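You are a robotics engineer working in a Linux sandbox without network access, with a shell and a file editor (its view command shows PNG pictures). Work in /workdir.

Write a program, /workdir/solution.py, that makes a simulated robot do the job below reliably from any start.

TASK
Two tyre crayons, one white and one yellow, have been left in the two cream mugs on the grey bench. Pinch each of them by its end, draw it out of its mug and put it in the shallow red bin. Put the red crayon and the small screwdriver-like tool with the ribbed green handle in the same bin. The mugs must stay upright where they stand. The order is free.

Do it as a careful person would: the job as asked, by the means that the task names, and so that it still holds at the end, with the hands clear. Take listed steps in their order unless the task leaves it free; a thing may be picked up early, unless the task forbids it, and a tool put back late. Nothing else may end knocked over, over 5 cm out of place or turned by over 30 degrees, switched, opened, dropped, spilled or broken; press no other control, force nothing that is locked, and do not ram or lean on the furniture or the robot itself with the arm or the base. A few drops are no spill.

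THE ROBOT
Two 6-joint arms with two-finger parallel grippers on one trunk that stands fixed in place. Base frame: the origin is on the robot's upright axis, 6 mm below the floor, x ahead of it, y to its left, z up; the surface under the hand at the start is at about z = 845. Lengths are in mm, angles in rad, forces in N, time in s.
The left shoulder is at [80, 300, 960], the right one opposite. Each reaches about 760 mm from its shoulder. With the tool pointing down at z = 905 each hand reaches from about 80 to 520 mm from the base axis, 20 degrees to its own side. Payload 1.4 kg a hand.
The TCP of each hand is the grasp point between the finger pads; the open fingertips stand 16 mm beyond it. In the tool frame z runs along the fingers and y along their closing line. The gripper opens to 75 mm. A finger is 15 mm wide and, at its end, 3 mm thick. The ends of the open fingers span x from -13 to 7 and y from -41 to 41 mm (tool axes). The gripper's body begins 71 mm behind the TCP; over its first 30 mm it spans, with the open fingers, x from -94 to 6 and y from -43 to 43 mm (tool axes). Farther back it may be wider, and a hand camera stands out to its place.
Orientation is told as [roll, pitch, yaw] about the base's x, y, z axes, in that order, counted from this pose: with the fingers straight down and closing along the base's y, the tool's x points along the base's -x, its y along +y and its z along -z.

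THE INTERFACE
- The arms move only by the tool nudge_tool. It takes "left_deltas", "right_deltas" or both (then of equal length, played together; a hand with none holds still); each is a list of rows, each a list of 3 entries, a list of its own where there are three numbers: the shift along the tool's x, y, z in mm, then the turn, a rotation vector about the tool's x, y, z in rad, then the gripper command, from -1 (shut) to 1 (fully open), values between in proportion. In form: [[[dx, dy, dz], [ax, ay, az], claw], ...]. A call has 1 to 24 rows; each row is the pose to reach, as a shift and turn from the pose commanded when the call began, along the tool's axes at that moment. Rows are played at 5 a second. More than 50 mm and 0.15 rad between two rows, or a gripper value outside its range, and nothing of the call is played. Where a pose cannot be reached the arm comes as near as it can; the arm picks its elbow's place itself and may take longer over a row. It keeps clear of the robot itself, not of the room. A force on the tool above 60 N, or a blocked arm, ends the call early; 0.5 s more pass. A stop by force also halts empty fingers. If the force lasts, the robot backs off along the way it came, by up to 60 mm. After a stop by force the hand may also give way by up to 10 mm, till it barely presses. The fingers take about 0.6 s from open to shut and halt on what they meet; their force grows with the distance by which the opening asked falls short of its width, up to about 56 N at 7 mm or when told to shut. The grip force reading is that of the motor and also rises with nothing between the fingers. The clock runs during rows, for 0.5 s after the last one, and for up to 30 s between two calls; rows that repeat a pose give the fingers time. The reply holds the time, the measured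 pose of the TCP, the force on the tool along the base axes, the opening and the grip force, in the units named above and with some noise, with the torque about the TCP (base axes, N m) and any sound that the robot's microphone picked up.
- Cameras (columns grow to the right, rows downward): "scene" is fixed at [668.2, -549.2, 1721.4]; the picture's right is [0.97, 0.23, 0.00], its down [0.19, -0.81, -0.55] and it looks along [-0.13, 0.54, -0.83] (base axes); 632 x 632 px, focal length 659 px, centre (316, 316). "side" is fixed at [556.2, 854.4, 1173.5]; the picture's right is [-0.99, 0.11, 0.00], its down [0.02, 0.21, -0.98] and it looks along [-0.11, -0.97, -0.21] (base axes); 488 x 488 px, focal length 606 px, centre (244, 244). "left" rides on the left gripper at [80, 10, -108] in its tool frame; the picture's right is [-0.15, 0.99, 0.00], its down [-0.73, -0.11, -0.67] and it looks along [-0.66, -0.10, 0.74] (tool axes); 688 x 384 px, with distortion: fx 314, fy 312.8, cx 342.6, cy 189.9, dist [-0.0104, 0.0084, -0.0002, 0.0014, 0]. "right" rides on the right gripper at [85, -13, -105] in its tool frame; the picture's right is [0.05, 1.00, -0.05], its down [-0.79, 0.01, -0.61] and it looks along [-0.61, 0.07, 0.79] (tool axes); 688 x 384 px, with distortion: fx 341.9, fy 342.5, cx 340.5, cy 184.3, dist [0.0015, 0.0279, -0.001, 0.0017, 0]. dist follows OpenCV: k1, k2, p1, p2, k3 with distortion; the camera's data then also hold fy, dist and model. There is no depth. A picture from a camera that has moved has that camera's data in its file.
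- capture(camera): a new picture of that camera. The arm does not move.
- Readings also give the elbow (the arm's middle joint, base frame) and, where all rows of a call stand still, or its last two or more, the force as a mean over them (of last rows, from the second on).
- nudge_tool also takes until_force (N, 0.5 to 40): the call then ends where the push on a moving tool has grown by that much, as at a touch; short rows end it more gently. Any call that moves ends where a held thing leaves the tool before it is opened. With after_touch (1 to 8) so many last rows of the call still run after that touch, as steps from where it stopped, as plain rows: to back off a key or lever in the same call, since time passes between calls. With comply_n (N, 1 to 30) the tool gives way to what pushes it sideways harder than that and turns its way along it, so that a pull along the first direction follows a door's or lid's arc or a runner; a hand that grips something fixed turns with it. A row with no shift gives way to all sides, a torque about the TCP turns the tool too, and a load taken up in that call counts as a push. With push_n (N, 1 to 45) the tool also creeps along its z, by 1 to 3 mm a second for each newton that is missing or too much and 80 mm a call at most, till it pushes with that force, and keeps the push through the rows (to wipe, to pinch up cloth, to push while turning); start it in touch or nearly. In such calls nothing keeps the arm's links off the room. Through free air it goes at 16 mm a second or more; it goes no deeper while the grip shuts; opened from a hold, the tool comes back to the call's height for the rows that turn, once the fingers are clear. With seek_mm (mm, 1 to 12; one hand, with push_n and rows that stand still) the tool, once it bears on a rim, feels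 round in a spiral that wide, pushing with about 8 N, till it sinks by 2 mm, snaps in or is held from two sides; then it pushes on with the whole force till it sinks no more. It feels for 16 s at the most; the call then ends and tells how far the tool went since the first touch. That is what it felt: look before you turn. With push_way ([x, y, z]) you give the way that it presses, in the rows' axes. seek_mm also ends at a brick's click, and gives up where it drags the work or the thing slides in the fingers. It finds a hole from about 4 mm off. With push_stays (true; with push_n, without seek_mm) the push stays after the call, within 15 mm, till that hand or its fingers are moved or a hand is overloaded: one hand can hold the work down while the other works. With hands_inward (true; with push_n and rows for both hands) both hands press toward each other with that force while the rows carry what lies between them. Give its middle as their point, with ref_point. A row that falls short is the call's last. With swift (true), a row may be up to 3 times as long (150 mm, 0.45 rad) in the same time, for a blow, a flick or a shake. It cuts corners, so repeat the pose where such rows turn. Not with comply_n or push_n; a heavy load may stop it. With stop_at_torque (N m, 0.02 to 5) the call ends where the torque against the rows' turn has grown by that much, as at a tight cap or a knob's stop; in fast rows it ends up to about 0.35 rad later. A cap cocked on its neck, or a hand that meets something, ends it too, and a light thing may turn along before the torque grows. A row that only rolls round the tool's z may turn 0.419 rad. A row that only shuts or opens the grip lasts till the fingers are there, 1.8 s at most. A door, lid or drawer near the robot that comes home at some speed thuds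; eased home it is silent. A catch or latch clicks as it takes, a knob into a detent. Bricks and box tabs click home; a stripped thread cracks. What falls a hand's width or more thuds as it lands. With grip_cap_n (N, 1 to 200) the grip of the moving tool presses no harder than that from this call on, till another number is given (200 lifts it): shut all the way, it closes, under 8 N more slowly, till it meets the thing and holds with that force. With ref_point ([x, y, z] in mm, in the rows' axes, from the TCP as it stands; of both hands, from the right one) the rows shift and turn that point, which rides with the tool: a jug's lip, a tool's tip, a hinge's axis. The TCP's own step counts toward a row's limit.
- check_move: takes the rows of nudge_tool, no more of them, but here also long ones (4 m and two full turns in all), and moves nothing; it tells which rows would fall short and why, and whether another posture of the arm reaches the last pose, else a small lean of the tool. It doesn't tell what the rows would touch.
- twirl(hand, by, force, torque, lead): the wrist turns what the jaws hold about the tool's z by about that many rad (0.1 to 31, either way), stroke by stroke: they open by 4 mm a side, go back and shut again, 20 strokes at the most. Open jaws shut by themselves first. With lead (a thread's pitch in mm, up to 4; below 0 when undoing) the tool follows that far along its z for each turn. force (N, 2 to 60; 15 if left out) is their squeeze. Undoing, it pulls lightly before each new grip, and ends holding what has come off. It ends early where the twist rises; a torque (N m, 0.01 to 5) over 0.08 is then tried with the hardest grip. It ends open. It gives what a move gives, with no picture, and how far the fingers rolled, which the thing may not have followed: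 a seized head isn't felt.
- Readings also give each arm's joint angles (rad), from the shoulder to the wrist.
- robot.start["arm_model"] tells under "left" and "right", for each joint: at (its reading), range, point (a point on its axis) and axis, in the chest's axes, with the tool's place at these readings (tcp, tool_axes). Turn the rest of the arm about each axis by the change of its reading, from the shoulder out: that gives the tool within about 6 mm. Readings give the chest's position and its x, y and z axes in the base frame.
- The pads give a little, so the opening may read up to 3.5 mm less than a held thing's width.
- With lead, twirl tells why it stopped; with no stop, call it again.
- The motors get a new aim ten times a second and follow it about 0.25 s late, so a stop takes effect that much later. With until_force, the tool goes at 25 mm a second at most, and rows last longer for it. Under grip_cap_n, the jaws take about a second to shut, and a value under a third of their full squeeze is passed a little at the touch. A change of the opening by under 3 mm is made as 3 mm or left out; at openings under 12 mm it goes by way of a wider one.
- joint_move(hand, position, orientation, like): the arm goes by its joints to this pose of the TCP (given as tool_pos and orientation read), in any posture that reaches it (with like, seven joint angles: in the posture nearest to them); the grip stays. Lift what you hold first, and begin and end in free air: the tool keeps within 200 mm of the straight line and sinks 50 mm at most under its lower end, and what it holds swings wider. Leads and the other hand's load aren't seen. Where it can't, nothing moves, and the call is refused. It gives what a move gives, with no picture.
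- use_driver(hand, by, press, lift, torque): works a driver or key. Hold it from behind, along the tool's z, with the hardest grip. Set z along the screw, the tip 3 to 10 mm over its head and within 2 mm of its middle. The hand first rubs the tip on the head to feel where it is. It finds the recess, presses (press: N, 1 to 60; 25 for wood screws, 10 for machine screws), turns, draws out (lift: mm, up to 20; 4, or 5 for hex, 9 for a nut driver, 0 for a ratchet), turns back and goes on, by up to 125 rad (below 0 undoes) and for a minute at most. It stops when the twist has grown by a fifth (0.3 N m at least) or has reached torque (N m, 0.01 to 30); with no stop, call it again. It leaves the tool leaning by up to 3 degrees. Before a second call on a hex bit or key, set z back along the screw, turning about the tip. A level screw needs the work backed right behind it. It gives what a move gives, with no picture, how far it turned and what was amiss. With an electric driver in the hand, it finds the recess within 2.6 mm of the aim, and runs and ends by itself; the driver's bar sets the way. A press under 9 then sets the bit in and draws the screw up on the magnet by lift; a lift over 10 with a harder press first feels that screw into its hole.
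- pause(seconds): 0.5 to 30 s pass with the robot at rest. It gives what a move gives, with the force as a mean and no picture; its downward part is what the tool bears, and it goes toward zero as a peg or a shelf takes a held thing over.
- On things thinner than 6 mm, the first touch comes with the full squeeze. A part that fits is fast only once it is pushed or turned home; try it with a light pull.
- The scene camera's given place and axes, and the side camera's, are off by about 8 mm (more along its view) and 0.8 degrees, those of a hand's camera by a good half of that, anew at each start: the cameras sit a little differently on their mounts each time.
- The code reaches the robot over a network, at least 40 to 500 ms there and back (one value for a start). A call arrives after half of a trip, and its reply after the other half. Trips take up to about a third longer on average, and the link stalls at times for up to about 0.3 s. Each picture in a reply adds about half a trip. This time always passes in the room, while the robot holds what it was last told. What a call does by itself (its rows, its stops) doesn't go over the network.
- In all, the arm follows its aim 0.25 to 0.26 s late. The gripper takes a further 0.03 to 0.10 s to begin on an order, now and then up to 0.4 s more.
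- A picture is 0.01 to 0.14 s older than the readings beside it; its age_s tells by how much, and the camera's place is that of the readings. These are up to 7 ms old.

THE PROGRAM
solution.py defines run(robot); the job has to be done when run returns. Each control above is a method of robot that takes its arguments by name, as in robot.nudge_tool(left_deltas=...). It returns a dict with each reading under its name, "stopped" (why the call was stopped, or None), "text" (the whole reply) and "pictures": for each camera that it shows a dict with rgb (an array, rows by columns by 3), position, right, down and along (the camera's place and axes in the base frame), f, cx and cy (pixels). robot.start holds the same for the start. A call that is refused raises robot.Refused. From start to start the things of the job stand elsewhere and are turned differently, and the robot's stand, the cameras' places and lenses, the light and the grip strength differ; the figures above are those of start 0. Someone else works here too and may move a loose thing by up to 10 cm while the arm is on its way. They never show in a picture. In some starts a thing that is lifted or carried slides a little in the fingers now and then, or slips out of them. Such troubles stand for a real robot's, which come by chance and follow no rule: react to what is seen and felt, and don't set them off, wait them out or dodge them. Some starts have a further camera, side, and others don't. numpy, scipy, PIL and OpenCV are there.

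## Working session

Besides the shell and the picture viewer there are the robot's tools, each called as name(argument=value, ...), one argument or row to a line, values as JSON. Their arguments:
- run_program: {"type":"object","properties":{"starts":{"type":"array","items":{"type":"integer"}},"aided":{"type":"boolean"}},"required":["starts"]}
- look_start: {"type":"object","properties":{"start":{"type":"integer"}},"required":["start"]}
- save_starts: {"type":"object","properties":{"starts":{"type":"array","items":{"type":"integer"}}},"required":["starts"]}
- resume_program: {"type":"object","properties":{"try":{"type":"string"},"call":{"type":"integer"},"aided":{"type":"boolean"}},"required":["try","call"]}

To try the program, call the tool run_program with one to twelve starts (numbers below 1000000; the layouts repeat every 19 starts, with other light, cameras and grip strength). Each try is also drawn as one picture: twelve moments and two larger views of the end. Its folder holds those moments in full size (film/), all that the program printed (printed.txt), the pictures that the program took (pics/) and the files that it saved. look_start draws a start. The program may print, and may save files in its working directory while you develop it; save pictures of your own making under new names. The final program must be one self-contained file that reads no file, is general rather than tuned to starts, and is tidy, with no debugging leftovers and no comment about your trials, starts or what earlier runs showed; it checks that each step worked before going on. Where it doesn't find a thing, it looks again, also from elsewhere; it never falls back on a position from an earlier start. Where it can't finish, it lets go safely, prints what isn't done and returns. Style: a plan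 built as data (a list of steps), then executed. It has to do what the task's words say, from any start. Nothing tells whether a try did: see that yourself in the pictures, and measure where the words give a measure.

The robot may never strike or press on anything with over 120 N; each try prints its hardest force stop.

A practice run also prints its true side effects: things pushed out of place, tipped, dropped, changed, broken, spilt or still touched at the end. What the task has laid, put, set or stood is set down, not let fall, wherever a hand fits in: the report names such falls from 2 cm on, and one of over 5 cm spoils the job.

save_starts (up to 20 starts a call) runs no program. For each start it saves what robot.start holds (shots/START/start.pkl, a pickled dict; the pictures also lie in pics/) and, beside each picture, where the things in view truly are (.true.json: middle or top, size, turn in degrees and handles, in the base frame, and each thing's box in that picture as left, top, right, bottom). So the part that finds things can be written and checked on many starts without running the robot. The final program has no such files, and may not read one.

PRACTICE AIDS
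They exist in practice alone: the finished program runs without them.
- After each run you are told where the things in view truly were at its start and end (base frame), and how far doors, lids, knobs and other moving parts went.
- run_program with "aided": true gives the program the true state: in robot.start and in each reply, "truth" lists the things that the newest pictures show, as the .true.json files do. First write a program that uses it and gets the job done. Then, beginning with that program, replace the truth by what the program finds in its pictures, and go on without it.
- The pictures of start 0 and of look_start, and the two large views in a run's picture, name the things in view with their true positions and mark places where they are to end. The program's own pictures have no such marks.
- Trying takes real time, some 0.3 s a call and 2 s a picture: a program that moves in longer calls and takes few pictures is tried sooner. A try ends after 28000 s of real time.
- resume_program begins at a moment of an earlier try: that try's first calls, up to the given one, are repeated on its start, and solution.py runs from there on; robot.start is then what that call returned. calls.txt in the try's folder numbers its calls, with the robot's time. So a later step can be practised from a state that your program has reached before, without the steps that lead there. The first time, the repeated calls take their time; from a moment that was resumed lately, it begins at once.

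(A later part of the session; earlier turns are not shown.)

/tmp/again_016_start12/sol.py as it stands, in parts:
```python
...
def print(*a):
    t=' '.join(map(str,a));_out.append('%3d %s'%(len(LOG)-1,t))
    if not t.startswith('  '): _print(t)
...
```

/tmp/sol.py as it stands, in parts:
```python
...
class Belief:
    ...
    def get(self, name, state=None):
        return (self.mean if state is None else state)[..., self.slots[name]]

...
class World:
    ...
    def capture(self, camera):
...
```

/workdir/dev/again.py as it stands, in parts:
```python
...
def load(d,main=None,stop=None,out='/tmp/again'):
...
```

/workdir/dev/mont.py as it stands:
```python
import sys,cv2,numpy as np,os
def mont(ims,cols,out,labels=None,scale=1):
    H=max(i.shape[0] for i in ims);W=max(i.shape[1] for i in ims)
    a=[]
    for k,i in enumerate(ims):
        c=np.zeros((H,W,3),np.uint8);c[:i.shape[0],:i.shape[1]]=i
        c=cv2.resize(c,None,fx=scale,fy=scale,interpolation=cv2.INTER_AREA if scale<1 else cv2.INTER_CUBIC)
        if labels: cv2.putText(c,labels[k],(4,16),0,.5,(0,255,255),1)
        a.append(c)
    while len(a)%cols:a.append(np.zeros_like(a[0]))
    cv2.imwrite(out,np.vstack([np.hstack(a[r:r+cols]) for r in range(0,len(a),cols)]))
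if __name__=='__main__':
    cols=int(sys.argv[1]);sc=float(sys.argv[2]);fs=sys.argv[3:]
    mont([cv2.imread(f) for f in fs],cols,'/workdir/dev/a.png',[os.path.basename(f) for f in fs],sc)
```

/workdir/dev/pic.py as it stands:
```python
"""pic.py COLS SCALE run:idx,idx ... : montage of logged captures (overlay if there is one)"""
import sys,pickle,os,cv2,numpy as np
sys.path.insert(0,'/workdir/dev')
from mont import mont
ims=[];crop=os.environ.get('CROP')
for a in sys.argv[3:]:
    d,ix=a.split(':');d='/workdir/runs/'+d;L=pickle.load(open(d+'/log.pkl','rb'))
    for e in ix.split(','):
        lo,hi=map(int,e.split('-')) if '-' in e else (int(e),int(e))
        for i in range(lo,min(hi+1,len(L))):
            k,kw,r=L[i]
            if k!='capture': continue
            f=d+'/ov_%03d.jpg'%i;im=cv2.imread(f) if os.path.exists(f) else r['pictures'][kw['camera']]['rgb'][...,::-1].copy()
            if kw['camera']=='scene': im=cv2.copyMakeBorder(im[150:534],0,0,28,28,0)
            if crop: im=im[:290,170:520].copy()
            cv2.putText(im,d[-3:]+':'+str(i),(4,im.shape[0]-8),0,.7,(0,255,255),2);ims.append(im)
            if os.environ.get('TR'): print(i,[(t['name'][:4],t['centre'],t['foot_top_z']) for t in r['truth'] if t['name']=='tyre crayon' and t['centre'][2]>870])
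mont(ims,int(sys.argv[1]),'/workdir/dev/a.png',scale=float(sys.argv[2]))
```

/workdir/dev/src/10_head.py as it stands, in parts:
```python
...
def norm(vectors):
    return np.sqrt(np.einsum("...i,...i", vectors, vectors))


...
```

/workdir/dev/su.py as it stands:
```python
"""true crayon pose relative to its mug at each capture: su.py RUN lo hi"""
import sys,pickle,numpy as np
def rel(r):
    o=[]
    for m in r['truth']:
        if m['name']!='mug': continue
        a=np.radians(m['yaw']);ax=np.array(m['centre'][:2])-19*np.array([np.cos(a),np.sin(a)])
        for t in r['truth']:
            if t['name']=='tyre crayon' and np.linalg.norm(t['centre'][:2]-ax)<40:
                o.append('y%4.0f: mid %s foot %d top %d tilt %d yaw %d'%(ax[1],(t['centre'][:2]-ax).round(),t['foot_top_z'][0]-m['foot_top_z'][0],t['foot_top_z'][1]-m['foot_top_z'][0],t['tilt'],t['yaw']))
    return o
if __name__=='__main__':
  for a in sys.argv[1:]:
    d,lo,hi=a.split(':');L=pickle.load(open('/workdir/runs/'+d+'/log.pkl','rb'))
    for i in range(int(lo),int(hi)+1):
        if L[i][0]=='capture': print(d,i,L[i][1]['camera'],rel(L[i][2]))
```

```bash
cd /workdir && python3 dev/tr.py 017_start38 271 330 | grep -v "in bin" ; python3 dev/tr.py 017_start39 | grep -v "in bin\|view" | head -40; python3 dev/pic.py 2 0.9 017_start38:277,325,329,359
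```

```text
271 pinch green tool right cost 23 cover 9 tilt 50 bank -6 [44.38 0.1 0.71 14.72 0 0 ]
273 watch green tool {right m: 0.65, green t: 0.9} [ 0.4 -0.1 0 ]
275 watch green tool {green t: 0.61, right m: 0.57} [1.9 1.1 0 ]
278 settle 3 [ 9.2 6.8 -4 ] [-0.7 -0.6 1.6] [ 4 4 6 -10 -3 3]
278 grasp: the right arm cannot reach that far
281 pinch green tool right cost 25 cover 9 tilt 50 bank -6 [46.79 0.11 0.71 15 0 0 ]
283 watch green tool {right m: 0.66, green t: 0.87} [-0.6 1 0 ]
285 watch green tool {green t: 0.67, right m: 0.65} [0.9 2.7 0 ]
288 settle 3 [8.6 6.5 0.5] [-1.7 -0 0.8] [5 3 1 2 0 3]
288 grasp: the right arm cannot reach that far
291 pinch green tool right cost 26 cover 9 tilt 50 bank -6 [50.33 0.11 0.71 15 0 0 ]
293 watch green tool {right m: 0.6, green t: 0.65} [-0.8 -1.2 -0 ]
295 watch green tool {right m: 0.55, green t: 0.47} [-0.6 0.2 0 ]
296 settle 1 [ 0.8 2.7 -2 ] [0.9 0.4 0.1] [ 4 23 -14 2 -0 7]
298 watch green tool {green t: 0.0, right m: 0.51, red bin: 0.95} [-0.7 0.2 -0 ]
303 settle 4 [ 6.9 -1.5 1.8] [-0.5 -0 1 ] [ 1 6 11 -10 6 -2]
304 width 20.2 expected 21.4
305 ASTRAY stopped in row 7 (right hand): the held thing left the tool; the commanded pose is now the measured one []
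306 lift: the right arm was stopped: stopped in row 7 (right hand): the held thing left the tool; the commanded pose is now the measured one
311 pinch green tool right cost 24 cover 9 tilt 50 bank -8 [45.19 0.14 0.7 14.68 0 0 ]
313 watch green tool {right m: 0.67, green t: 1.0} [-0.6 0.5 0 ]
315 watch green tool {red bin: 1.0, right m: 0.5, green t: 0.63} [-0.9 1.7 0 ]
317 settle 2 [1.3 2.4 3.9] [-0.2 0.1 0.5] [ 3 0 3 -8 -0 7]
319 watch green tool {red bin: 0.95, right m: 0.47, green t: 0.0} [-0.9 1.8 0 ]
321 settle 2 [ 1.3 -0.7 -0.4] [-0.8 -0.2 -0.1] [ 3 17 -8 8 4 6]
322 width 20.4 expected 21.4
323 laying cost 33 swing 0 fall 15 [-9.69 22.85 3.32 -0.41 0.08 0.24 13.08]
325 watch red bin {} [ 0 0 -0]
325 lay: the red bin is not to be seen where it was
327 laying cost 33 swing 0 fall 15 [-9.68 22.89 3.32 -0.41 0.08 0.26 13.1 ]
329 watch red bin {} [ 0 0 -0]
329 lay: the red bin is not to be seen where it was
13 fingers left [0.99 0.97 0.99] [ 2.61 -1 12.22]
20 fingers right [0.95 0.96 0.99] [0.34 4.52 2.37]
27 rediscovered green tool in left [ 521 -237 850]
42 in mug white crayon merit 65 lean 0 foot r 12 4
42 EST [ -5 -10] yaw -119 @254 true mid [-5 -9] foot 7 top 122 tilt 90 yaw -147
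42 pinch white crayon left cost 6 cover 15 tilt 50 bank 0 [91.54 2.57 0.87 9.24 0 0 ]
52 width 14.1 expected 16.2
53 laying cost 22 swing 39 fall 4 [ 4.35 -27.23 3.12 0.05 -0.76 0.08 0.01]
55 HELD true-est [-7 0 -3]
55 held 0.9743589743589743 [ 0.61 -0.11 0.23 -0 -0.01 -0 ] 14.1
66 width 14.4
71 !!! parts bin moved [ 1 -3 0]
78 in mug yellow crayon merit 58 lean 35 foot r 28 4
78 EST [-1 -6] yaw -77 @-6 true mid [-3 -6] foot 5 top 113 tilt 61 yaw -76
78 pinch yellow crayon left cost 36 cover 0 tilt 38 bank -10 [111.92 0.16 1.24 11.96 0.27 0 ]
81 stand_up: the left mug is not to be seen where it was
89 in mug yellow crayon merit 58 lean 35 foot r 28 4
89 EST [-1 -5] yaw -77 @-5 true mid [-3 -6] foot 5 top 113 tilt 61 yaw -76
89 pinch yellow crayon left cost 36 cover 0 tilt 38 bank -10 [111.67 0.17 1.24 12.16 0.29 0 ]
92 stand_up: the left mug is not to be seen where it was
100 in mug yellow crayon merit 56 lean 35 foot r 28 4
100 EST [-1 -5] yaw -77 @-6 true mid [-3 -6] foot 5 top 113 tilt 61 yaw -76
100 pinch yellow crayon left cost 36 cover 0 tilt 38 bank -9 [111.9 0.16 1.24 11.98 0.28 0 ]
103 stand_up: the left mug is not to be seen where it was
111 in mug yellow crayon merit 57 lean 35 foot r 28 4
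111 EST [-1 -5] yaw -77 @-6 true mid [-3 -6] foot 5 top 113 tilt 61 yaw -76
111 pinch yellow crayon left cost 36 cover 0 tilt 38 bank -10 [111.65 0.17 1.24 12.17 0.29 0 ]
114 stand_up: the left mug is not to be seen where it was
122 in mug yellow crayon merit 53 lean 35 foot r 28 4
122 EST [-1 -6] yaw -77 @-6 true mid [-3 -6] foot 5 top 113 tilt 61 yaw -76
122 pinch yellow crayon left cost 36 cover 0 tilt 38 bank -10 [111.68 0.16 1.24 12.14 0.28 0 ]
125 stand_up: the left mug is not to be seen where it was
133 in mug yellow crayon merit 57 lean 35 foot r 28 4
133 EST [-1 -6] yaw -77 @-6 true mid [-3 -6] foot 5 top 113 tilt 61 yaw -76
133 pinch yellow crayon left cost 32 cover 12 tilt 39 bank -1 [89.16 -0.03 1.26 12.18 -0.05 0.08]
148 width 16.3 expected 16.2
150 width 16.3
152 width 16.3
154 width 16.3
156 width 16.3
```

View /workdir/dev/a.png

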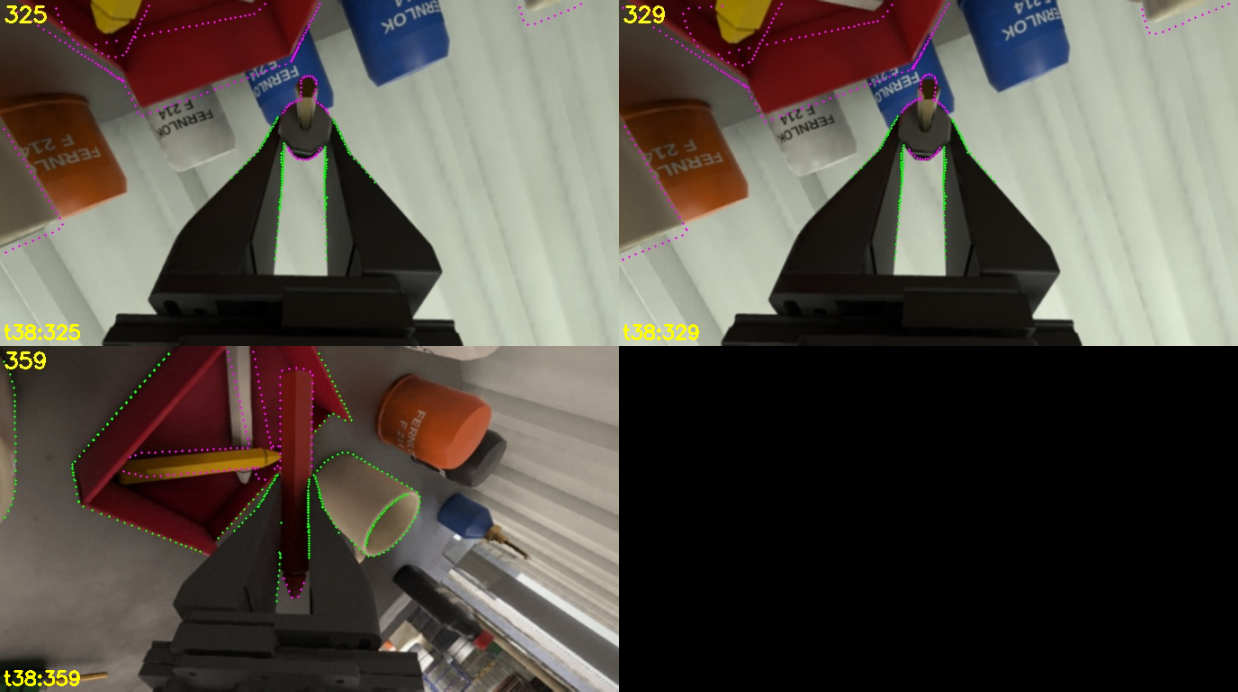

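```bash
cd /workdir && python3 dev/tr.py 017_start39 79 140 | grep "watch" ; python3 dev/tr.py 017_start41 42 56;python3 dev/pic.py 2 0.9 017_start39:81,92,78,135 017_start41:42,44-53; cat dev/again.py dev/upto.py
```

```text
81 watch yellow crayon {green t: 0.83} [-0 0 0]
92 watch yellow crayon {green t: 0.84} [-0 -0 0]
103 watch yellow crayon {green t: 0.81} [-0 0 -0]
114 watch yellow crayon {green t: 0.84} [-0 0 0]
125 watch yellow crayon {green t: 0.82} [-0 -0 0]
136 watch yellow crayon {left mu: 0.97, green t: 0.93, yellow : 0.88} [-0.5 -0.3 0.1]
138 watch yellow crayon {left mu: 0.91, yellow : 0.66} [-0.9 -1.3 0 ]
42 in mug white crayon merit 37 lean 32 foot r 24 4
42 EST [-5 -0] yaw -178 @151 true mid [-5 -1] foot 5 top 113 tilt 61 yaw -178
42 pinch white crayon left cost 28 cover 0 tilt 70 bank -5 [113.99 -3.34 0.62 7.66 0.24 0.08]
44 watch white crayon {left mu: 0.99, white c: 1.0} [0 0.3 0.1]
46 watch white crayon {left mu: 0.88} [-0.3 -0.6 0.2]
46 settle 0 [-0.6 -2.1 -0.1] [-0.6 -2.1 -0.1] [ -2 12 8 -13 4 -2]
48 watch white crayon {left mu: 0.91} [-0.6 -1.8 0.2]
49 settle 1 [ 1.3 -1.4 4.1] [-0.4 -0.1 0.4] [-2 9 -7 -7 3 0]
51 watch white crayon {left mu: 0.86} [-0.1 -2.6 0.2]
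52 settle 1 [ 2 -0.7 0.9] [-0.1 0.5 0.1] [-2 12 -7 -8 -1 -2]
53 watch white crayon {left mu: 0.93} [-0 -2.8 0.2]
53 settle 0 [-0 0.5 -0.1] [-0 0.5 -0.1] [-2 12 -7 -8 -1 -2]
54 width 0.0 expected 13.5
55 stand_up: the fingers did not close on the white crayon
"""python3 again.py RUN [main.py]: replays a logged run through the present code, in /tmp/again"""
import sys,pickle,glob,os,shutil
os.environ['OMP_NUM_THREADS']=os.environ['OPENBLAS_NUM_THREADS']='1'
class Played:
    class Refused(Exception): pass
    def __init__(s,d,g,stop=None): s.L=pickle.load(open('/workdir/runs/'+d+'/log.pkl','rb'));s.start=s.L[0][2];s.i=0;s.g=g;s.last=s.start;s.stop=stop
    def sync(s):
        L=s.g['LOG'];L[:]=[None]*s.i
    def capture(s,camera):
        s.i+=1
        while s.L[s.i][0]!='capture': s.last=s.L[s.i][2];s.i+=1
        if s.stop and s.i>s.stop: raise KeyboardInterrupt
        for a in s.g['W'].arms.values(): a.read(s.last)
        s.sync();return s.L[s.i][2]
    def __getattr__(s,k):
        def f(**kw):
            j=s.i+1
            if 'grip_cap_n' in kw:
                while j<len(s.L) and s.L[j][0]!='capture' and 'grip_cap_n' not in s.L[j][1]: j+=1
            if j<len(s.L) and s.L[j][0]!='capture' and ('grip_cap_n' in s.L[j][1])==('grip_cap_n' in kw): s.i=j;s.last=s.L[j][2]
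            s.sync();return s.last
        return f
def load(d,main=None,stop=None,out='/tmp/again'):
    rec=open('/workdir/dev/rec.py').read().replace("pickle.dump(LOG,open('log.pkl','wb'));","")
    src=''.join(open(f).read() for f in sorted(glob.glob('/workdir/dev/src/*.py'))+([main] if main else []))+rec
    shutil.rmtree(out,ignore_errors=True);os.makedirs(out);os.chdir(out);open('sol.py','w').write(src)
    g={'__name__':'__main__'};exec(compile(src,out+'/sol.py','exec'),g)
    init=g['World'].__init__
    def hook(s,*a): init(s,*a);g['W']=s
    g['World'].__init__=hook
    g['P']=Played(d,g,stop)
    return g
def again(*a,**k):
    g=load(*a,**k)
    try: g['run'](g['P'])
    except KeyboardInterrupt: pass
    return g
if __name__=='__main__': again(sys.argv[1],os.path.abspath(sys.argv[2]) if sys.argv[2:] else None)
"""upto(run, idx): the replayed state right after the look at that call"""
import sys;sys.path.insert(0,'/workdir/dev')
from again import *
import numpy as np
np.set_printoptions(precision=3,suppress=True,linewidth=170)
def upto(d,idx,each=None):
    g=load(d);lk=g['look']
    def look(w,c):
        p=lk(w,c);g['pic']=p
        if each: each(g,p)
        if g['P'].i>=idx: raise KeyboardInterrupt
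        return p
    g['look']=look
    try: g['run'](g['P'])
    except (KeyboardInterrupt,IndexError): pass
    return {k:v for k,v in g.items() if not k.startswith('__') and k!='print'}
```

View /workdir/dev/a.png

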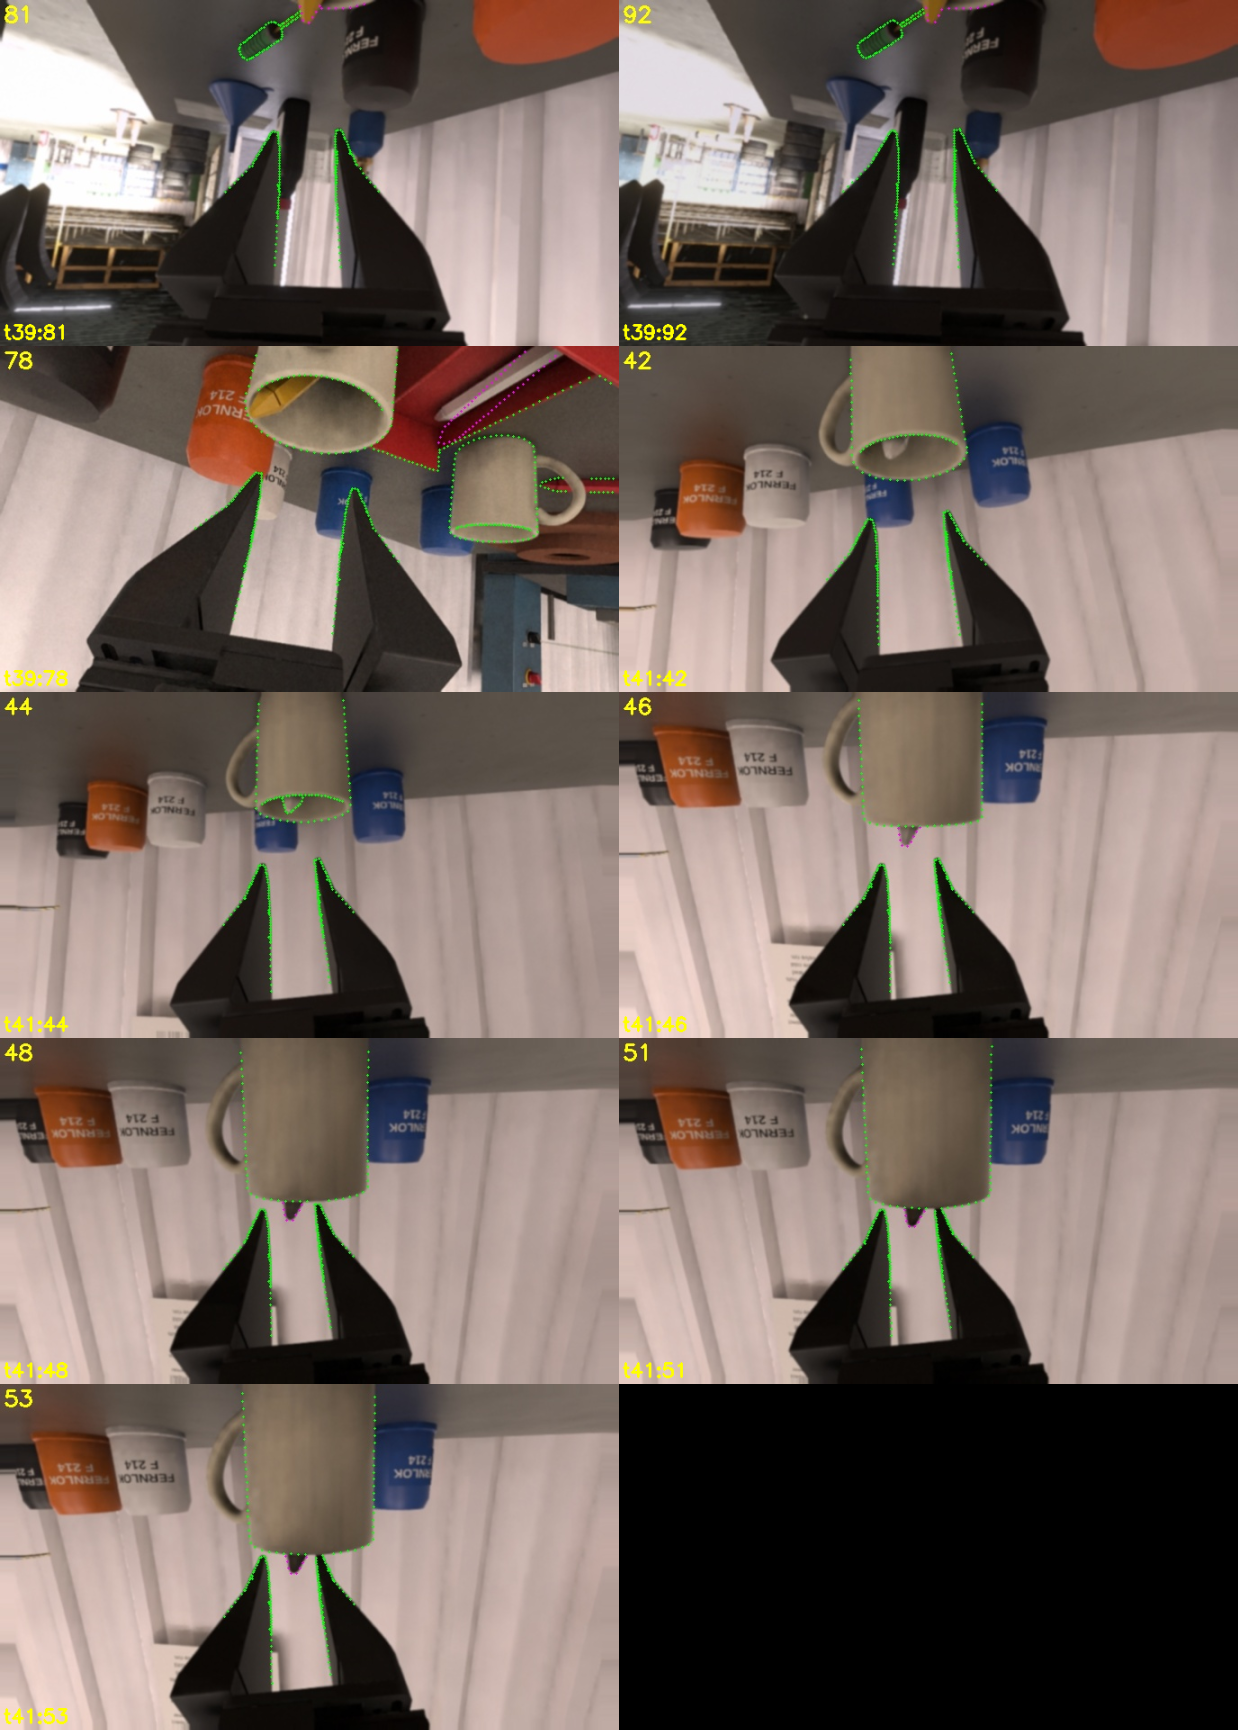

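```bash
cd /workdir && cat > dev/calls.py <<'E'
import sys,pickle,numpy as np
L=pickle.load(open('/workdir/runs/'+sys.argv[1]+'/log.pkl','rb'));h=sys.argv[4];pat=sys.argv[5] if sys.argv[5:] else ''
for i in range(int(sys.argv[2]),int(sys.argv[3])+1):
    k,kw,r=L[i];p=np.array(r[h+'_tool_pos'])
    print(i,k[:5],len(kw.get(h+'_deltas',[])),p,np.round(r[h+'_orientation'],2),'F',np.round(r[h+'_force']),'w',r[h+'_gripper_width'],r[h+'_finger_force'],[(t['name'][:3],[int(c) for c in t['centre']]) for t in r.get('truth',[]) if np.linalg.norm(t['centre']-p)<(110 if not pat else 999) and pat in t['name']] if k=='capture' else '')
E
python3 dev/calls.py 017_start41 46 58 left; python3 dev/calls.py 017_start41 74 82 left; python3 dev/tr.py 017_start41 66 80 | grep -v settle; CROP=1 python3 dev/pic.py 3 1.2 017_start41:53,74-83
```

```text
74 nudge 1 [640.8 157.5 951.3] [-0.32 -1.21  0.03] F [-6.  1. -0.] w 28.1 0.1 
75 nudge 1 [640.7 157.7 951.1] [-0.31 -1.2   0.03] F [-5.  1. -0.] w 28.1 0.2 
76 nudge 1 [640.6 157.7 951.1] [-0.31 -1.21  0.03] F [-2.  1.  1.] w 28.1 0.1 
77 nudge 1 [640.3 158.  950.2] [-0.31 -1.2   0.03] F [-1.  1.  2.] w 28.1 0.1 
66 watch white crayon {left mu: 0.97, white c: 1.0} [-0.1 -0.3 0.1]
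68 watch white crayon {left mu: 0.96} [-0.1 -1.2 0.1]
70 watch white crayon {left mu: 0.93} [-0.4 -2 0.1]
73 watch white crayon {left mu: 0.98} [-0.6 -2.5 0.1]
78 watch white crayon {left mu: 0.97} [-0.2 -2.4 0.1]
79 width 11.6 expected 13.5Traceback (most recent call last):
  File "/workdir/dev/calls.py", line 4, in <module>
    k,kw,r=L[i];p=np.array(r[h+'_tool_pos'])
                           ~^^^^^^^^^^^^^^^
KeyError: 'left_tool_pos'
Traceback (most recent call last):
  File "/workdir/dev/calls.py", line 4, in <module>
    k,kw,r=L[i];p=np.array(r[h+'_tool_pos'])
                           ~^^^^^^^^^^^^^^^
KeyError: 'left_tool_pos'
```

View /workdir/dev/a.png

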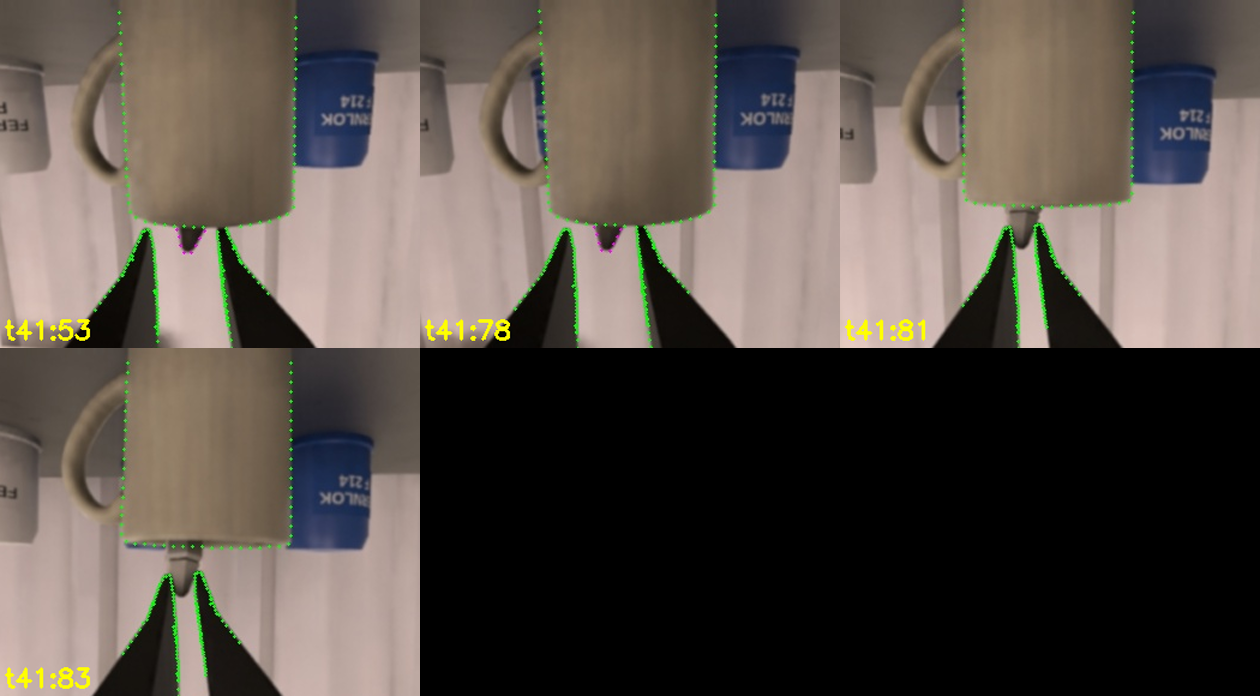

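```bash
cd /workdir && cat > dev/calls.py <<'E'
"""calls.py RUN lo hi hand [name]"""
import sys,pickle,numpy as np
L=pickle.load(open('/workdir/runs/'+sys.argv[1]+'/log.pkl','rb'));h=sys.argv[4];pat=sys.argv[5] if sys.argv[5:] else ''
p=np.zeros(3)
for i in range(int(sys.argv[2]),int(sys.argv[3])+1):
    k,kw,r=L[i]
    if k!='capture': p=np.array(r[h+'_tool_pos']);print(i,len(kw.get(h+'_deltas',[])),p,np.round(r[h+'_orientation'],2),'F',np.round(r[h+'_force']),'w',r[h+'_gripper_width'],r[h+'_finger_force'],end=' ')
    else: print(i,'pic',end=' ')
    print(*['%s%s'%(t['name'][:3],[int(c) for c in t['centre']]) for t in r.get('truth',[]) if np.linalg.norm(t['centre']-p)<(110 if not pat else 999) and pat in t['name']])
E
python3 dev/calls.py 017_start41 49 58 left; python3 dev/calls.py 017_start41 77 82 left; python3 dev/calls.py 017_start41 159 166 right;  python3 dev/calls.py 017_start41 225 252 right "motor"
```

```text
49 1 [617.4 162.9 955.2] [-0.31 -1.2   0.01] F [0. 1. 0.] w 28.1 0.1 tyr[659, 161, 901] mug[665, 143, 890]
50 5 [619.5 161.4 948.6] [-0.31 -1.2   0.01] F [-4.  2.  0.] w 28.1 0.2 tyr[660, 161, 901] mug[665, 143, 890]
51 pic tyr[660, 161, 901] mug[665, 143, 890]
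52 1 [621.6 160.2 949.4] [-0.31 -1.2   0.01] F [-4.  2.  1.] w 28.1 0.1 tyr[660, 161, 901] mug[665, 143, 890]
53 pic tyr[660, 161, 901] mug[665, 143, 890]
54 2 [621.9 160.2 949.8] [-0.32 -1.21  0.01] F [-4.  2.  0.] w 0.0 32.1 tyr[677, 156, 901] mug[681, 142, 890]
55 2 [622.1 161.3 949.9] [-0.32 -1.21  0.01] F [-0. -0.  0.] w 28.1 0.0 tyr[677, 156, 901] mug[681, 142, 890]
56 9 [ 586.2  174.5 1009.8] [-0.33 -1.21  0.02] F [ 5. -2.  0.] w 28.1 0.2 
57 15 [ 289.9  301.3 1073.6] [ 0.01 -0.81 -0.  ] F [ 1. -2. -0.] w 28.1 0.1 
58 pic 
77 1 [640.3 158.  950.2] [-0.31 -1.2   0.03] F [-1.  1.  2.] w 28.1 0.1 tyr[678, 156, 901] mug[681, 142, 890]
78 pic tyr[678, 156, 901] mug[681, 142, 890]
79 2 [640.5 158.1 950.5] [-0.31 -1.2   0.03] F [-3.  1.  2.] w 11.6 8.5 tyr[676, 154, 901] mug[681, 140, 890]
80 11 [643.  159.7 959.2] [-0.29 -1.09  0.01] F [-4. -0. -0.] w 10.4 22.8 tyr[672, 150, 904] mug[680, 140, 890]
81 pic tyr[672, 150, 904] mug[680, 140, 890]
82 11 [647.9 160.2 965.1] [-0.29 -0.98  0.  ] F [-5. -0. -2.] w 10.4 22.1 tyr[671, 150, 907] mug[680, 140, 890]
159 5 [ 468.5 -155.2  952.9] [0.01 0.38 2.34] F [3. 2. 2.] w 28.4 0.3 tyr[479, -168, 901] mug[493, -158, 890]
160 pic tyr[479, -168, 901] mug[493, -158, 890]
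161 pic tyr[479, -168, 901] mug[493, -158, 890]
162 2 [ 469.5 -155.5  952.2] [0.01 0.38 2.34] F [-1.  0.  1.] w 10.9 11.6 tyr[481, -168, 901] mug[499, -157, 890]
163 14 [ 470.4 -163.   961.3] [-0.04  0.22  2.31] F [-1.  1. -2.] w 10.4 10.1 tyr[482, -166, 907] mug[499, -157, 890]
164 pic tyr[482, -166, 907] mug[499, -157, 890]
165 14 [ 474.1 -171.   965.8] [-0.07  0.08  2.3 ] F [-1.  1. -1.] w 9.0 31.4 tyr[485, -163, 909] mug[499, -157, 890]
166 pic tyr[485, -163, 909] mug[499, -157, 890]
225 14 [ 523.3 -342.4  929.9] [-0.01 -0.15 -0.16] F [-15.   1.  -4.] w 33.0 0.0 mot[605, -515, 954]
226 pic mot[605, -515, 954]
227 8 [ 523.7 -345.6  878.3] [-0.02 -0.08 -0.16] F [-0.  1.  2.] w 33.0 0.0 mot[605, -515, 954]
228 pic mot[605, -515, 954]
229 9 [ 522.8 -347.4  942.2] [-0.01 -0.17 -0.16] F [-3.  2. -2.] w 33.0 0.0 mot[605, -515, 954]
230 14 [ 289.  -300.1 1073.5] [ 0.   -0.81  0.  ] F [-0. -1.  4.] w 33.0 0.1 mot[605, -515, 954]
231 pic mot[605, -515, 954]
232 24 [ 517.6 -444.4  958.3] [-0.02 -0.24 -0.08] F [-4.  1. -0.] w 33.0 0.1 mot[605, -515, 954]
233 2 [ 515.4 -444.4  932.9] [-0.   -0.19 -0.08] F [-9.  4. -0.] w 33.0 0.0 mot[607, -517, 954]
234 pic mot[607, -517, 954]
235 9 [ 512.6 -442.   879.7] [ 0.02 -0.1  -0.09] F [-5.  2.  0.] w 33.0 0.0 mot[611, -522, 955]
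236 pic mot[611, -522, 955]
237 1 [ 514.6 -442.7  879.6] [ 0.02 -0.1  -0.09] F [-6.  3. -1.] w 33.0 0.1 mot[612, -523, 955]
238 1 [ 516.3 -444.3  879.4] [ 0.01 -0.11 -0.09] F [ 5. -1. -0.] w 33.0 0.0 mot[613, -525, 955]
239 1 [ 517.8 -445.   878.5] [ 0.   -0.12 -0.09] F [-4.  3. -1.] w 33.0 0.0 mot[613, -525, 955]
240 1 [ 516.2 -444.4  880.3] [ 0.01 -0.12 -0.09] F [-4.  2. -1.] w 33.0 0.1 mot[612, -524, 955]
241 1 [ 516.4 -444.1  885.7] [ 0.   -0.12 -0.09] F [-6.  2. -2.] w 33.0 0.1 mot[612, -524, 955]
242 8 [ 516.7 -441.9  869.9] [ 0.02 -0.12 -0.09] F [4. 0. 3.] w 33.0 0.0 mot[611, -522, 955]
243 pic mot[611, -522, 955]
244 1 [ 517.9 -443.3  864.1] [ 0.01 -0.13 -0.09] F [1. 1. 2.] w 33.0 0.2 mot[612, -523, 955]
245 1 [ 518.3 -443.6  864. ] [ 0.01 -0.13 -0.09] F [-1.  2.  3.] w 32.8 0.1 mot[612, -523, 955]
246 1 [ 518.8 -445.2  860.8] [ 0.   -0.13 -0.1 ] F [ 8. -1.  4.] w 32.8 0.0 mot[613, -524, 955]
247 1 [ 519. -445.  861.] [ 0.   -0.13 -0.09] F [12. -2.  5.] w 33.0 0.0 mot[613, -524, 955]
248 1 [ 517.1 -444.6  861.9] [ 0.   -0.13 -0.1 ] F [-13.   6.  -0.] w 32.8 0.1 mot[612, -524, 955]
249 2 [ 517.6 -445.3  861.4] [ 0.   -0.13 -0.1 ] F [2. 0. 3.] w 19.7 21.7 mot[611, -521, 955]
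250 9 [ 515.  -445.3  925.9] [-0.01 -0.17 -0.1 ] F [ 4. -1. -2.] w 19.6 21.5 mot[607, -515, 954]
251 24 [ 483.2  -61.5 1086.7] [-0.44 -0.31  1.56] F [6. 3. 5.] w 19.7 21.7 
252 7 [469.9  -4.7 934.4] [-0.19 -0.1   1.7 ] F [3. 0. 2.] w 19.7 21.9 
```

```bash
cd /workdir && cat > solution.py <<'E'
import numpy as np
def run(robot):
    def show(t,r):
        p=np.array(r['left_tool_pos']);print(t,r['left_gripper_width'],r['left_finger_force'],*['%s%s'%(t['name'][:3],[int(c) for c in t['centre']]) for t in r['truth'] if np.linalg.norm(t['centre']-p)<110])
    show('close',robot.nudge_tool(left_deltas=[[[0,0,0],[0,0,0],-1]]*2,grip_cap_n=4))
    show('wait',robot.pause(seconds=2))
    for i in range(3):
        show('up',robot.nudge_tool(left_deltas=[[[-k*1.2,0,0.1*k],[0,0,0],-1] for k in range(1,6)]))
    show('wait',robot.pause(seconds=5))
E
```

```text
(no output)
```

resume_program(
  try="017_start41",
  call=53,
  aided=true,
)

```text
start 41: the program ran to its end; ended at 97 s after 6 calls; force stops 0; side effects: none; picture: runs/018_start41/film.png
truly, at the start (base frame, mm): tyre crayon middle [542.0, 252.0, 851.0], turned -133.0 degrees; parts bin middle [465.0, 38.0, 867.0], turned 99.0 degrees; tyre crayon middle [659.0, 161.0, 901.0], turned -178.0 degrees; valve core driver middle [548.0, -351.0, 853.0], turned -6.0 degrees; tyre crayon middle [479.0, -168.0, 901.0], turned 116.0 degrees; mug middle [665.0, 143.0, 890.0], turned -86.0 degrees; mug middle [492.0, -158.0, 890.0], turned 52.0 degrees; funnel middle [415.0, -481.0, 905.0], turned 69.0 degrees; brake disc middle [580.0, 520.0, 865.0], turned -47.0 degrees; motor oil bottle middle [605.0, -515.0, 954.0], turned 36.0 degrees; lid middle [605.0, -515.0, 1058.0], turned 36.0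 degrees; oil filter middle [775.0, -167.0, 889.0], turned -133.0 degrees; shop rag middle [452.0, -706.0, 844.0], its own corners [[568.0, -773.0, 843.0], [567.0, -771.0, 845.0], [330.0, -746.0, 845.0], [328.0, -748.0, 843.0]], 51% lying open; oil can middle [798.0, -466.0, 935.0], turned -128.0 degrees; oil filter middle [827.0, -303.0, 889.0], turned -95.0 degrees
truly, at the end (base frame, mm): tyre crayon middle [542.0, 252.0, 851.0], turned -133.0 degrees; parts bin middle [465.0, 38.0, 867.0], turned 99.0 degrees; tyre crayon middle [672.0, 153.0, 902.0], turned 154.0 degrees; valve core driver middle [548.0, -351.0, 853.0], turned -6.0 degrees; tyre crayon middle [479.0, -168.0, 901.0], turned 116.0 degrees; mug middle [675.0, 134.0, 890.0], turned -96.0 degrees; mug middle [492.0, -158.0, 890.0], turned 52.0 degrees; oil filter middle [853.0, 223.0, 889.0], turned -128.0 degrees; oil filter middle [777.0, -61.0, 889.0], turned -115.0 degrees; oil filter middle [890.0, 49.0, 889.0], turned -59.0 degrees; funnel middle [415.0, -481.0, 905.0], turned 69.0 degrees; oil filter middle [775.0, -167.0, 889.0], turned -133.0 degrees; brake disc middle [580.0, 520.0, 865.0], turned -47.0 degrees; lid middle [605.0, -515.0, 1058.0], turned 36.0 degrees; motor oil bottle middle [605.0, -515.0, 954.0], turned 36.0 degrees
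close 0.9 0.0 tyr[672, 153, 902] mug[675, 134, 890]
wait 0.9 0.0 tyr[672, 153, 902] mug[675, 134, 890]
up 0.9 0.1 tyr[672, 153, 902] mug[675, 134, 890]
up 0.9 0.0 tyr[672, 153, 902] mug[675, 134, 890]
up 0.9 0.1 tyr[672, 153, 902] mug[675, 134, 890]
wait 0.9 0.1 tyr[672, 153, 902] mug[675, 134, 890]
```

```bash
cd /workdir && cat > solution.py <<'E'
import numpy as np,cv2
def run(robot):
    ims=[]
    def show(t,r):
        p=np.array(r['left_tool_pos']);print(t,r['left_gripper_width'],r['left_finger_force'],*['%s%s%s'%(t['name'][:3],[int(c) for c in t['centre']],t['foot_top_z']) for t in r['truth'] if np.linalg.norm(t['centre']-p)<110])
        a=robot.capture(camera='left')['pictures']['left']['rgb'][130:260,260:390];row=[a]
        for c in robot.start.get('cams',['scene','side']):
            try: d=robot.capture(camera=c)['pictures'][c]
            except robot.Refused: continue
            v=np.array([635,160,945])-d['position'];u=(np.array([v@d['right'],v@d['down']])/(v@d['along'])*d['f']+[d['cx'],d['cy']]).astype(int)
            row.append(d['rgb'][u[1]-45:u[1]+45,u[0]-45:u[0]+45])
        ims.append(np.vstack([cv2.resize(x,(270,270),interpolation=cv2.INTER_CUBIC) for x in row]))
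    for w in (28,17,13,9,4):
        show(w,robot.nudge_tool(left_deltas=[[[0,0,0],[0,0,0],2*w/75-1]]*2))
    cv2.imwrite('m.png',np.hstack(ims)[...,::-1])
E
```

```text
(no output)
```

resume_program(
  try="017_start41",
  call=53,
  aided=true,
)

```text
start 41: the program ran to its end; ended at 90 s after 20 calls; force stops 0; side effects: none; picture: runs/019_start41/film.png
truly, at the start (base frame, mm): tyre crayon middle [542.0, 252.0, 851.0], turned -133.0 degrees; parts bin middle [465.0, 38.0, 867.0], turned 99.0 degrees; tyre crayon middle [659.0, 161.0, 901.0], turned -178.0 degrees; valve core driver middle [548.0, -351.0, 853.0], turned -6.0 degrees; tyre crayon middle [479.0, -168.0, 901.0], turned 116.0 degrees; mug middle [665.0, 143.0, 890.0], turned -86.0 degrees; mug middle [492.0, -158.0, 890.0], turned 52.0 degrees; funnel middle [415.0, -481.0, 905.0], turned 69.0 degrees; brake disc middle [580.0, 520.0, 865.0], turned -47.0 degrees; motor oil bottle middle [605.0, -515.0, 954.0], turned 36.0 degrees; lid middle [605.0, -515.0, 1058.0], turned 36.0 degrees; oil filter middle [775.0, -167.0, 889.0], turned -133.0 degrees; shop rag middle [452.0, -706.0, 844.0], its own corners [[568.0, -773.0, 843.0], [567.0, -771.0, 845.0], [330.0, -746.0, 845.0], [328.0, -748.0, 843.0]], 51% lying open; oil can middle [798.0, -466.0, 935.0], turned -128.0 degrees; oil filter middle [827.0, -303.0, 889.0], turned -95.0 degrees
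truly, at the end (base frame, mm): tyre crayon middle [542.0, 252.0, 851.0], turned -133.0 degrees; parts bin middle [465.0, 38.0, 867.0], turned 99.0 degrees; tyre crayon middle [682.0, 157.0, 901.0], turned 143.0 degrees; valve core driver middle [548.0, -351.0, 853.0], turned -6.0 degrees; tyre crayon middle [479.0, -168.0, 901.0], turned 116.0 degrees; mug middle [684.0, 138.0, 890.0], turned -99.0 degrees; mug middle [492.0, -158.0, 890.0], turned 52.0 degrees; oil filter middle [853.0, 223.0, 889.0], turned -128.0 degrees; oil filter middle [777.0, -61.0, 889.0], turned -115.0 degrees; oil filter middle [890.0, 49.0, 889.0], turned -59.0 degrees; funnel middle [415.0, -481.0, 905.0], turned 69.0 degrees; oil filter middle [775.0, -167.0, 889.0], turned -133.0 degrees; brake disc middle [580.0, 520.0, 865.0], turned -47.0 degrees; lid middle [605.0, -515.0, 1058.0], turned 36.0 degrees; motor oil bottle middle [605.0, -515.0, 954.0], turned 36.0 degrees
28 28.1 0.1 tyr[660, 161, 901][847.0, 955.0] mug[665, 143, 890][842.0, 937.0]
17 17.0 0.1 tyr[660, 158, 901][847.0, 955.0] mug[665, 143, 890][842.0, 937.0]
13 12.9 0.1 tyr[660, 158, 901][847.0, 955.0] mug[665, 143, 890][842.0, 937.0]
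9 8.0 0.1 tyr[682, 157, 901][847.0, 955.0] mug[684, 138, 890][842.0, 937.0]
4 3.6 0.0 tyr[682, 157, 901][847.0, 955.0] mug[684, 138, 890][842.0, 937.0]
```

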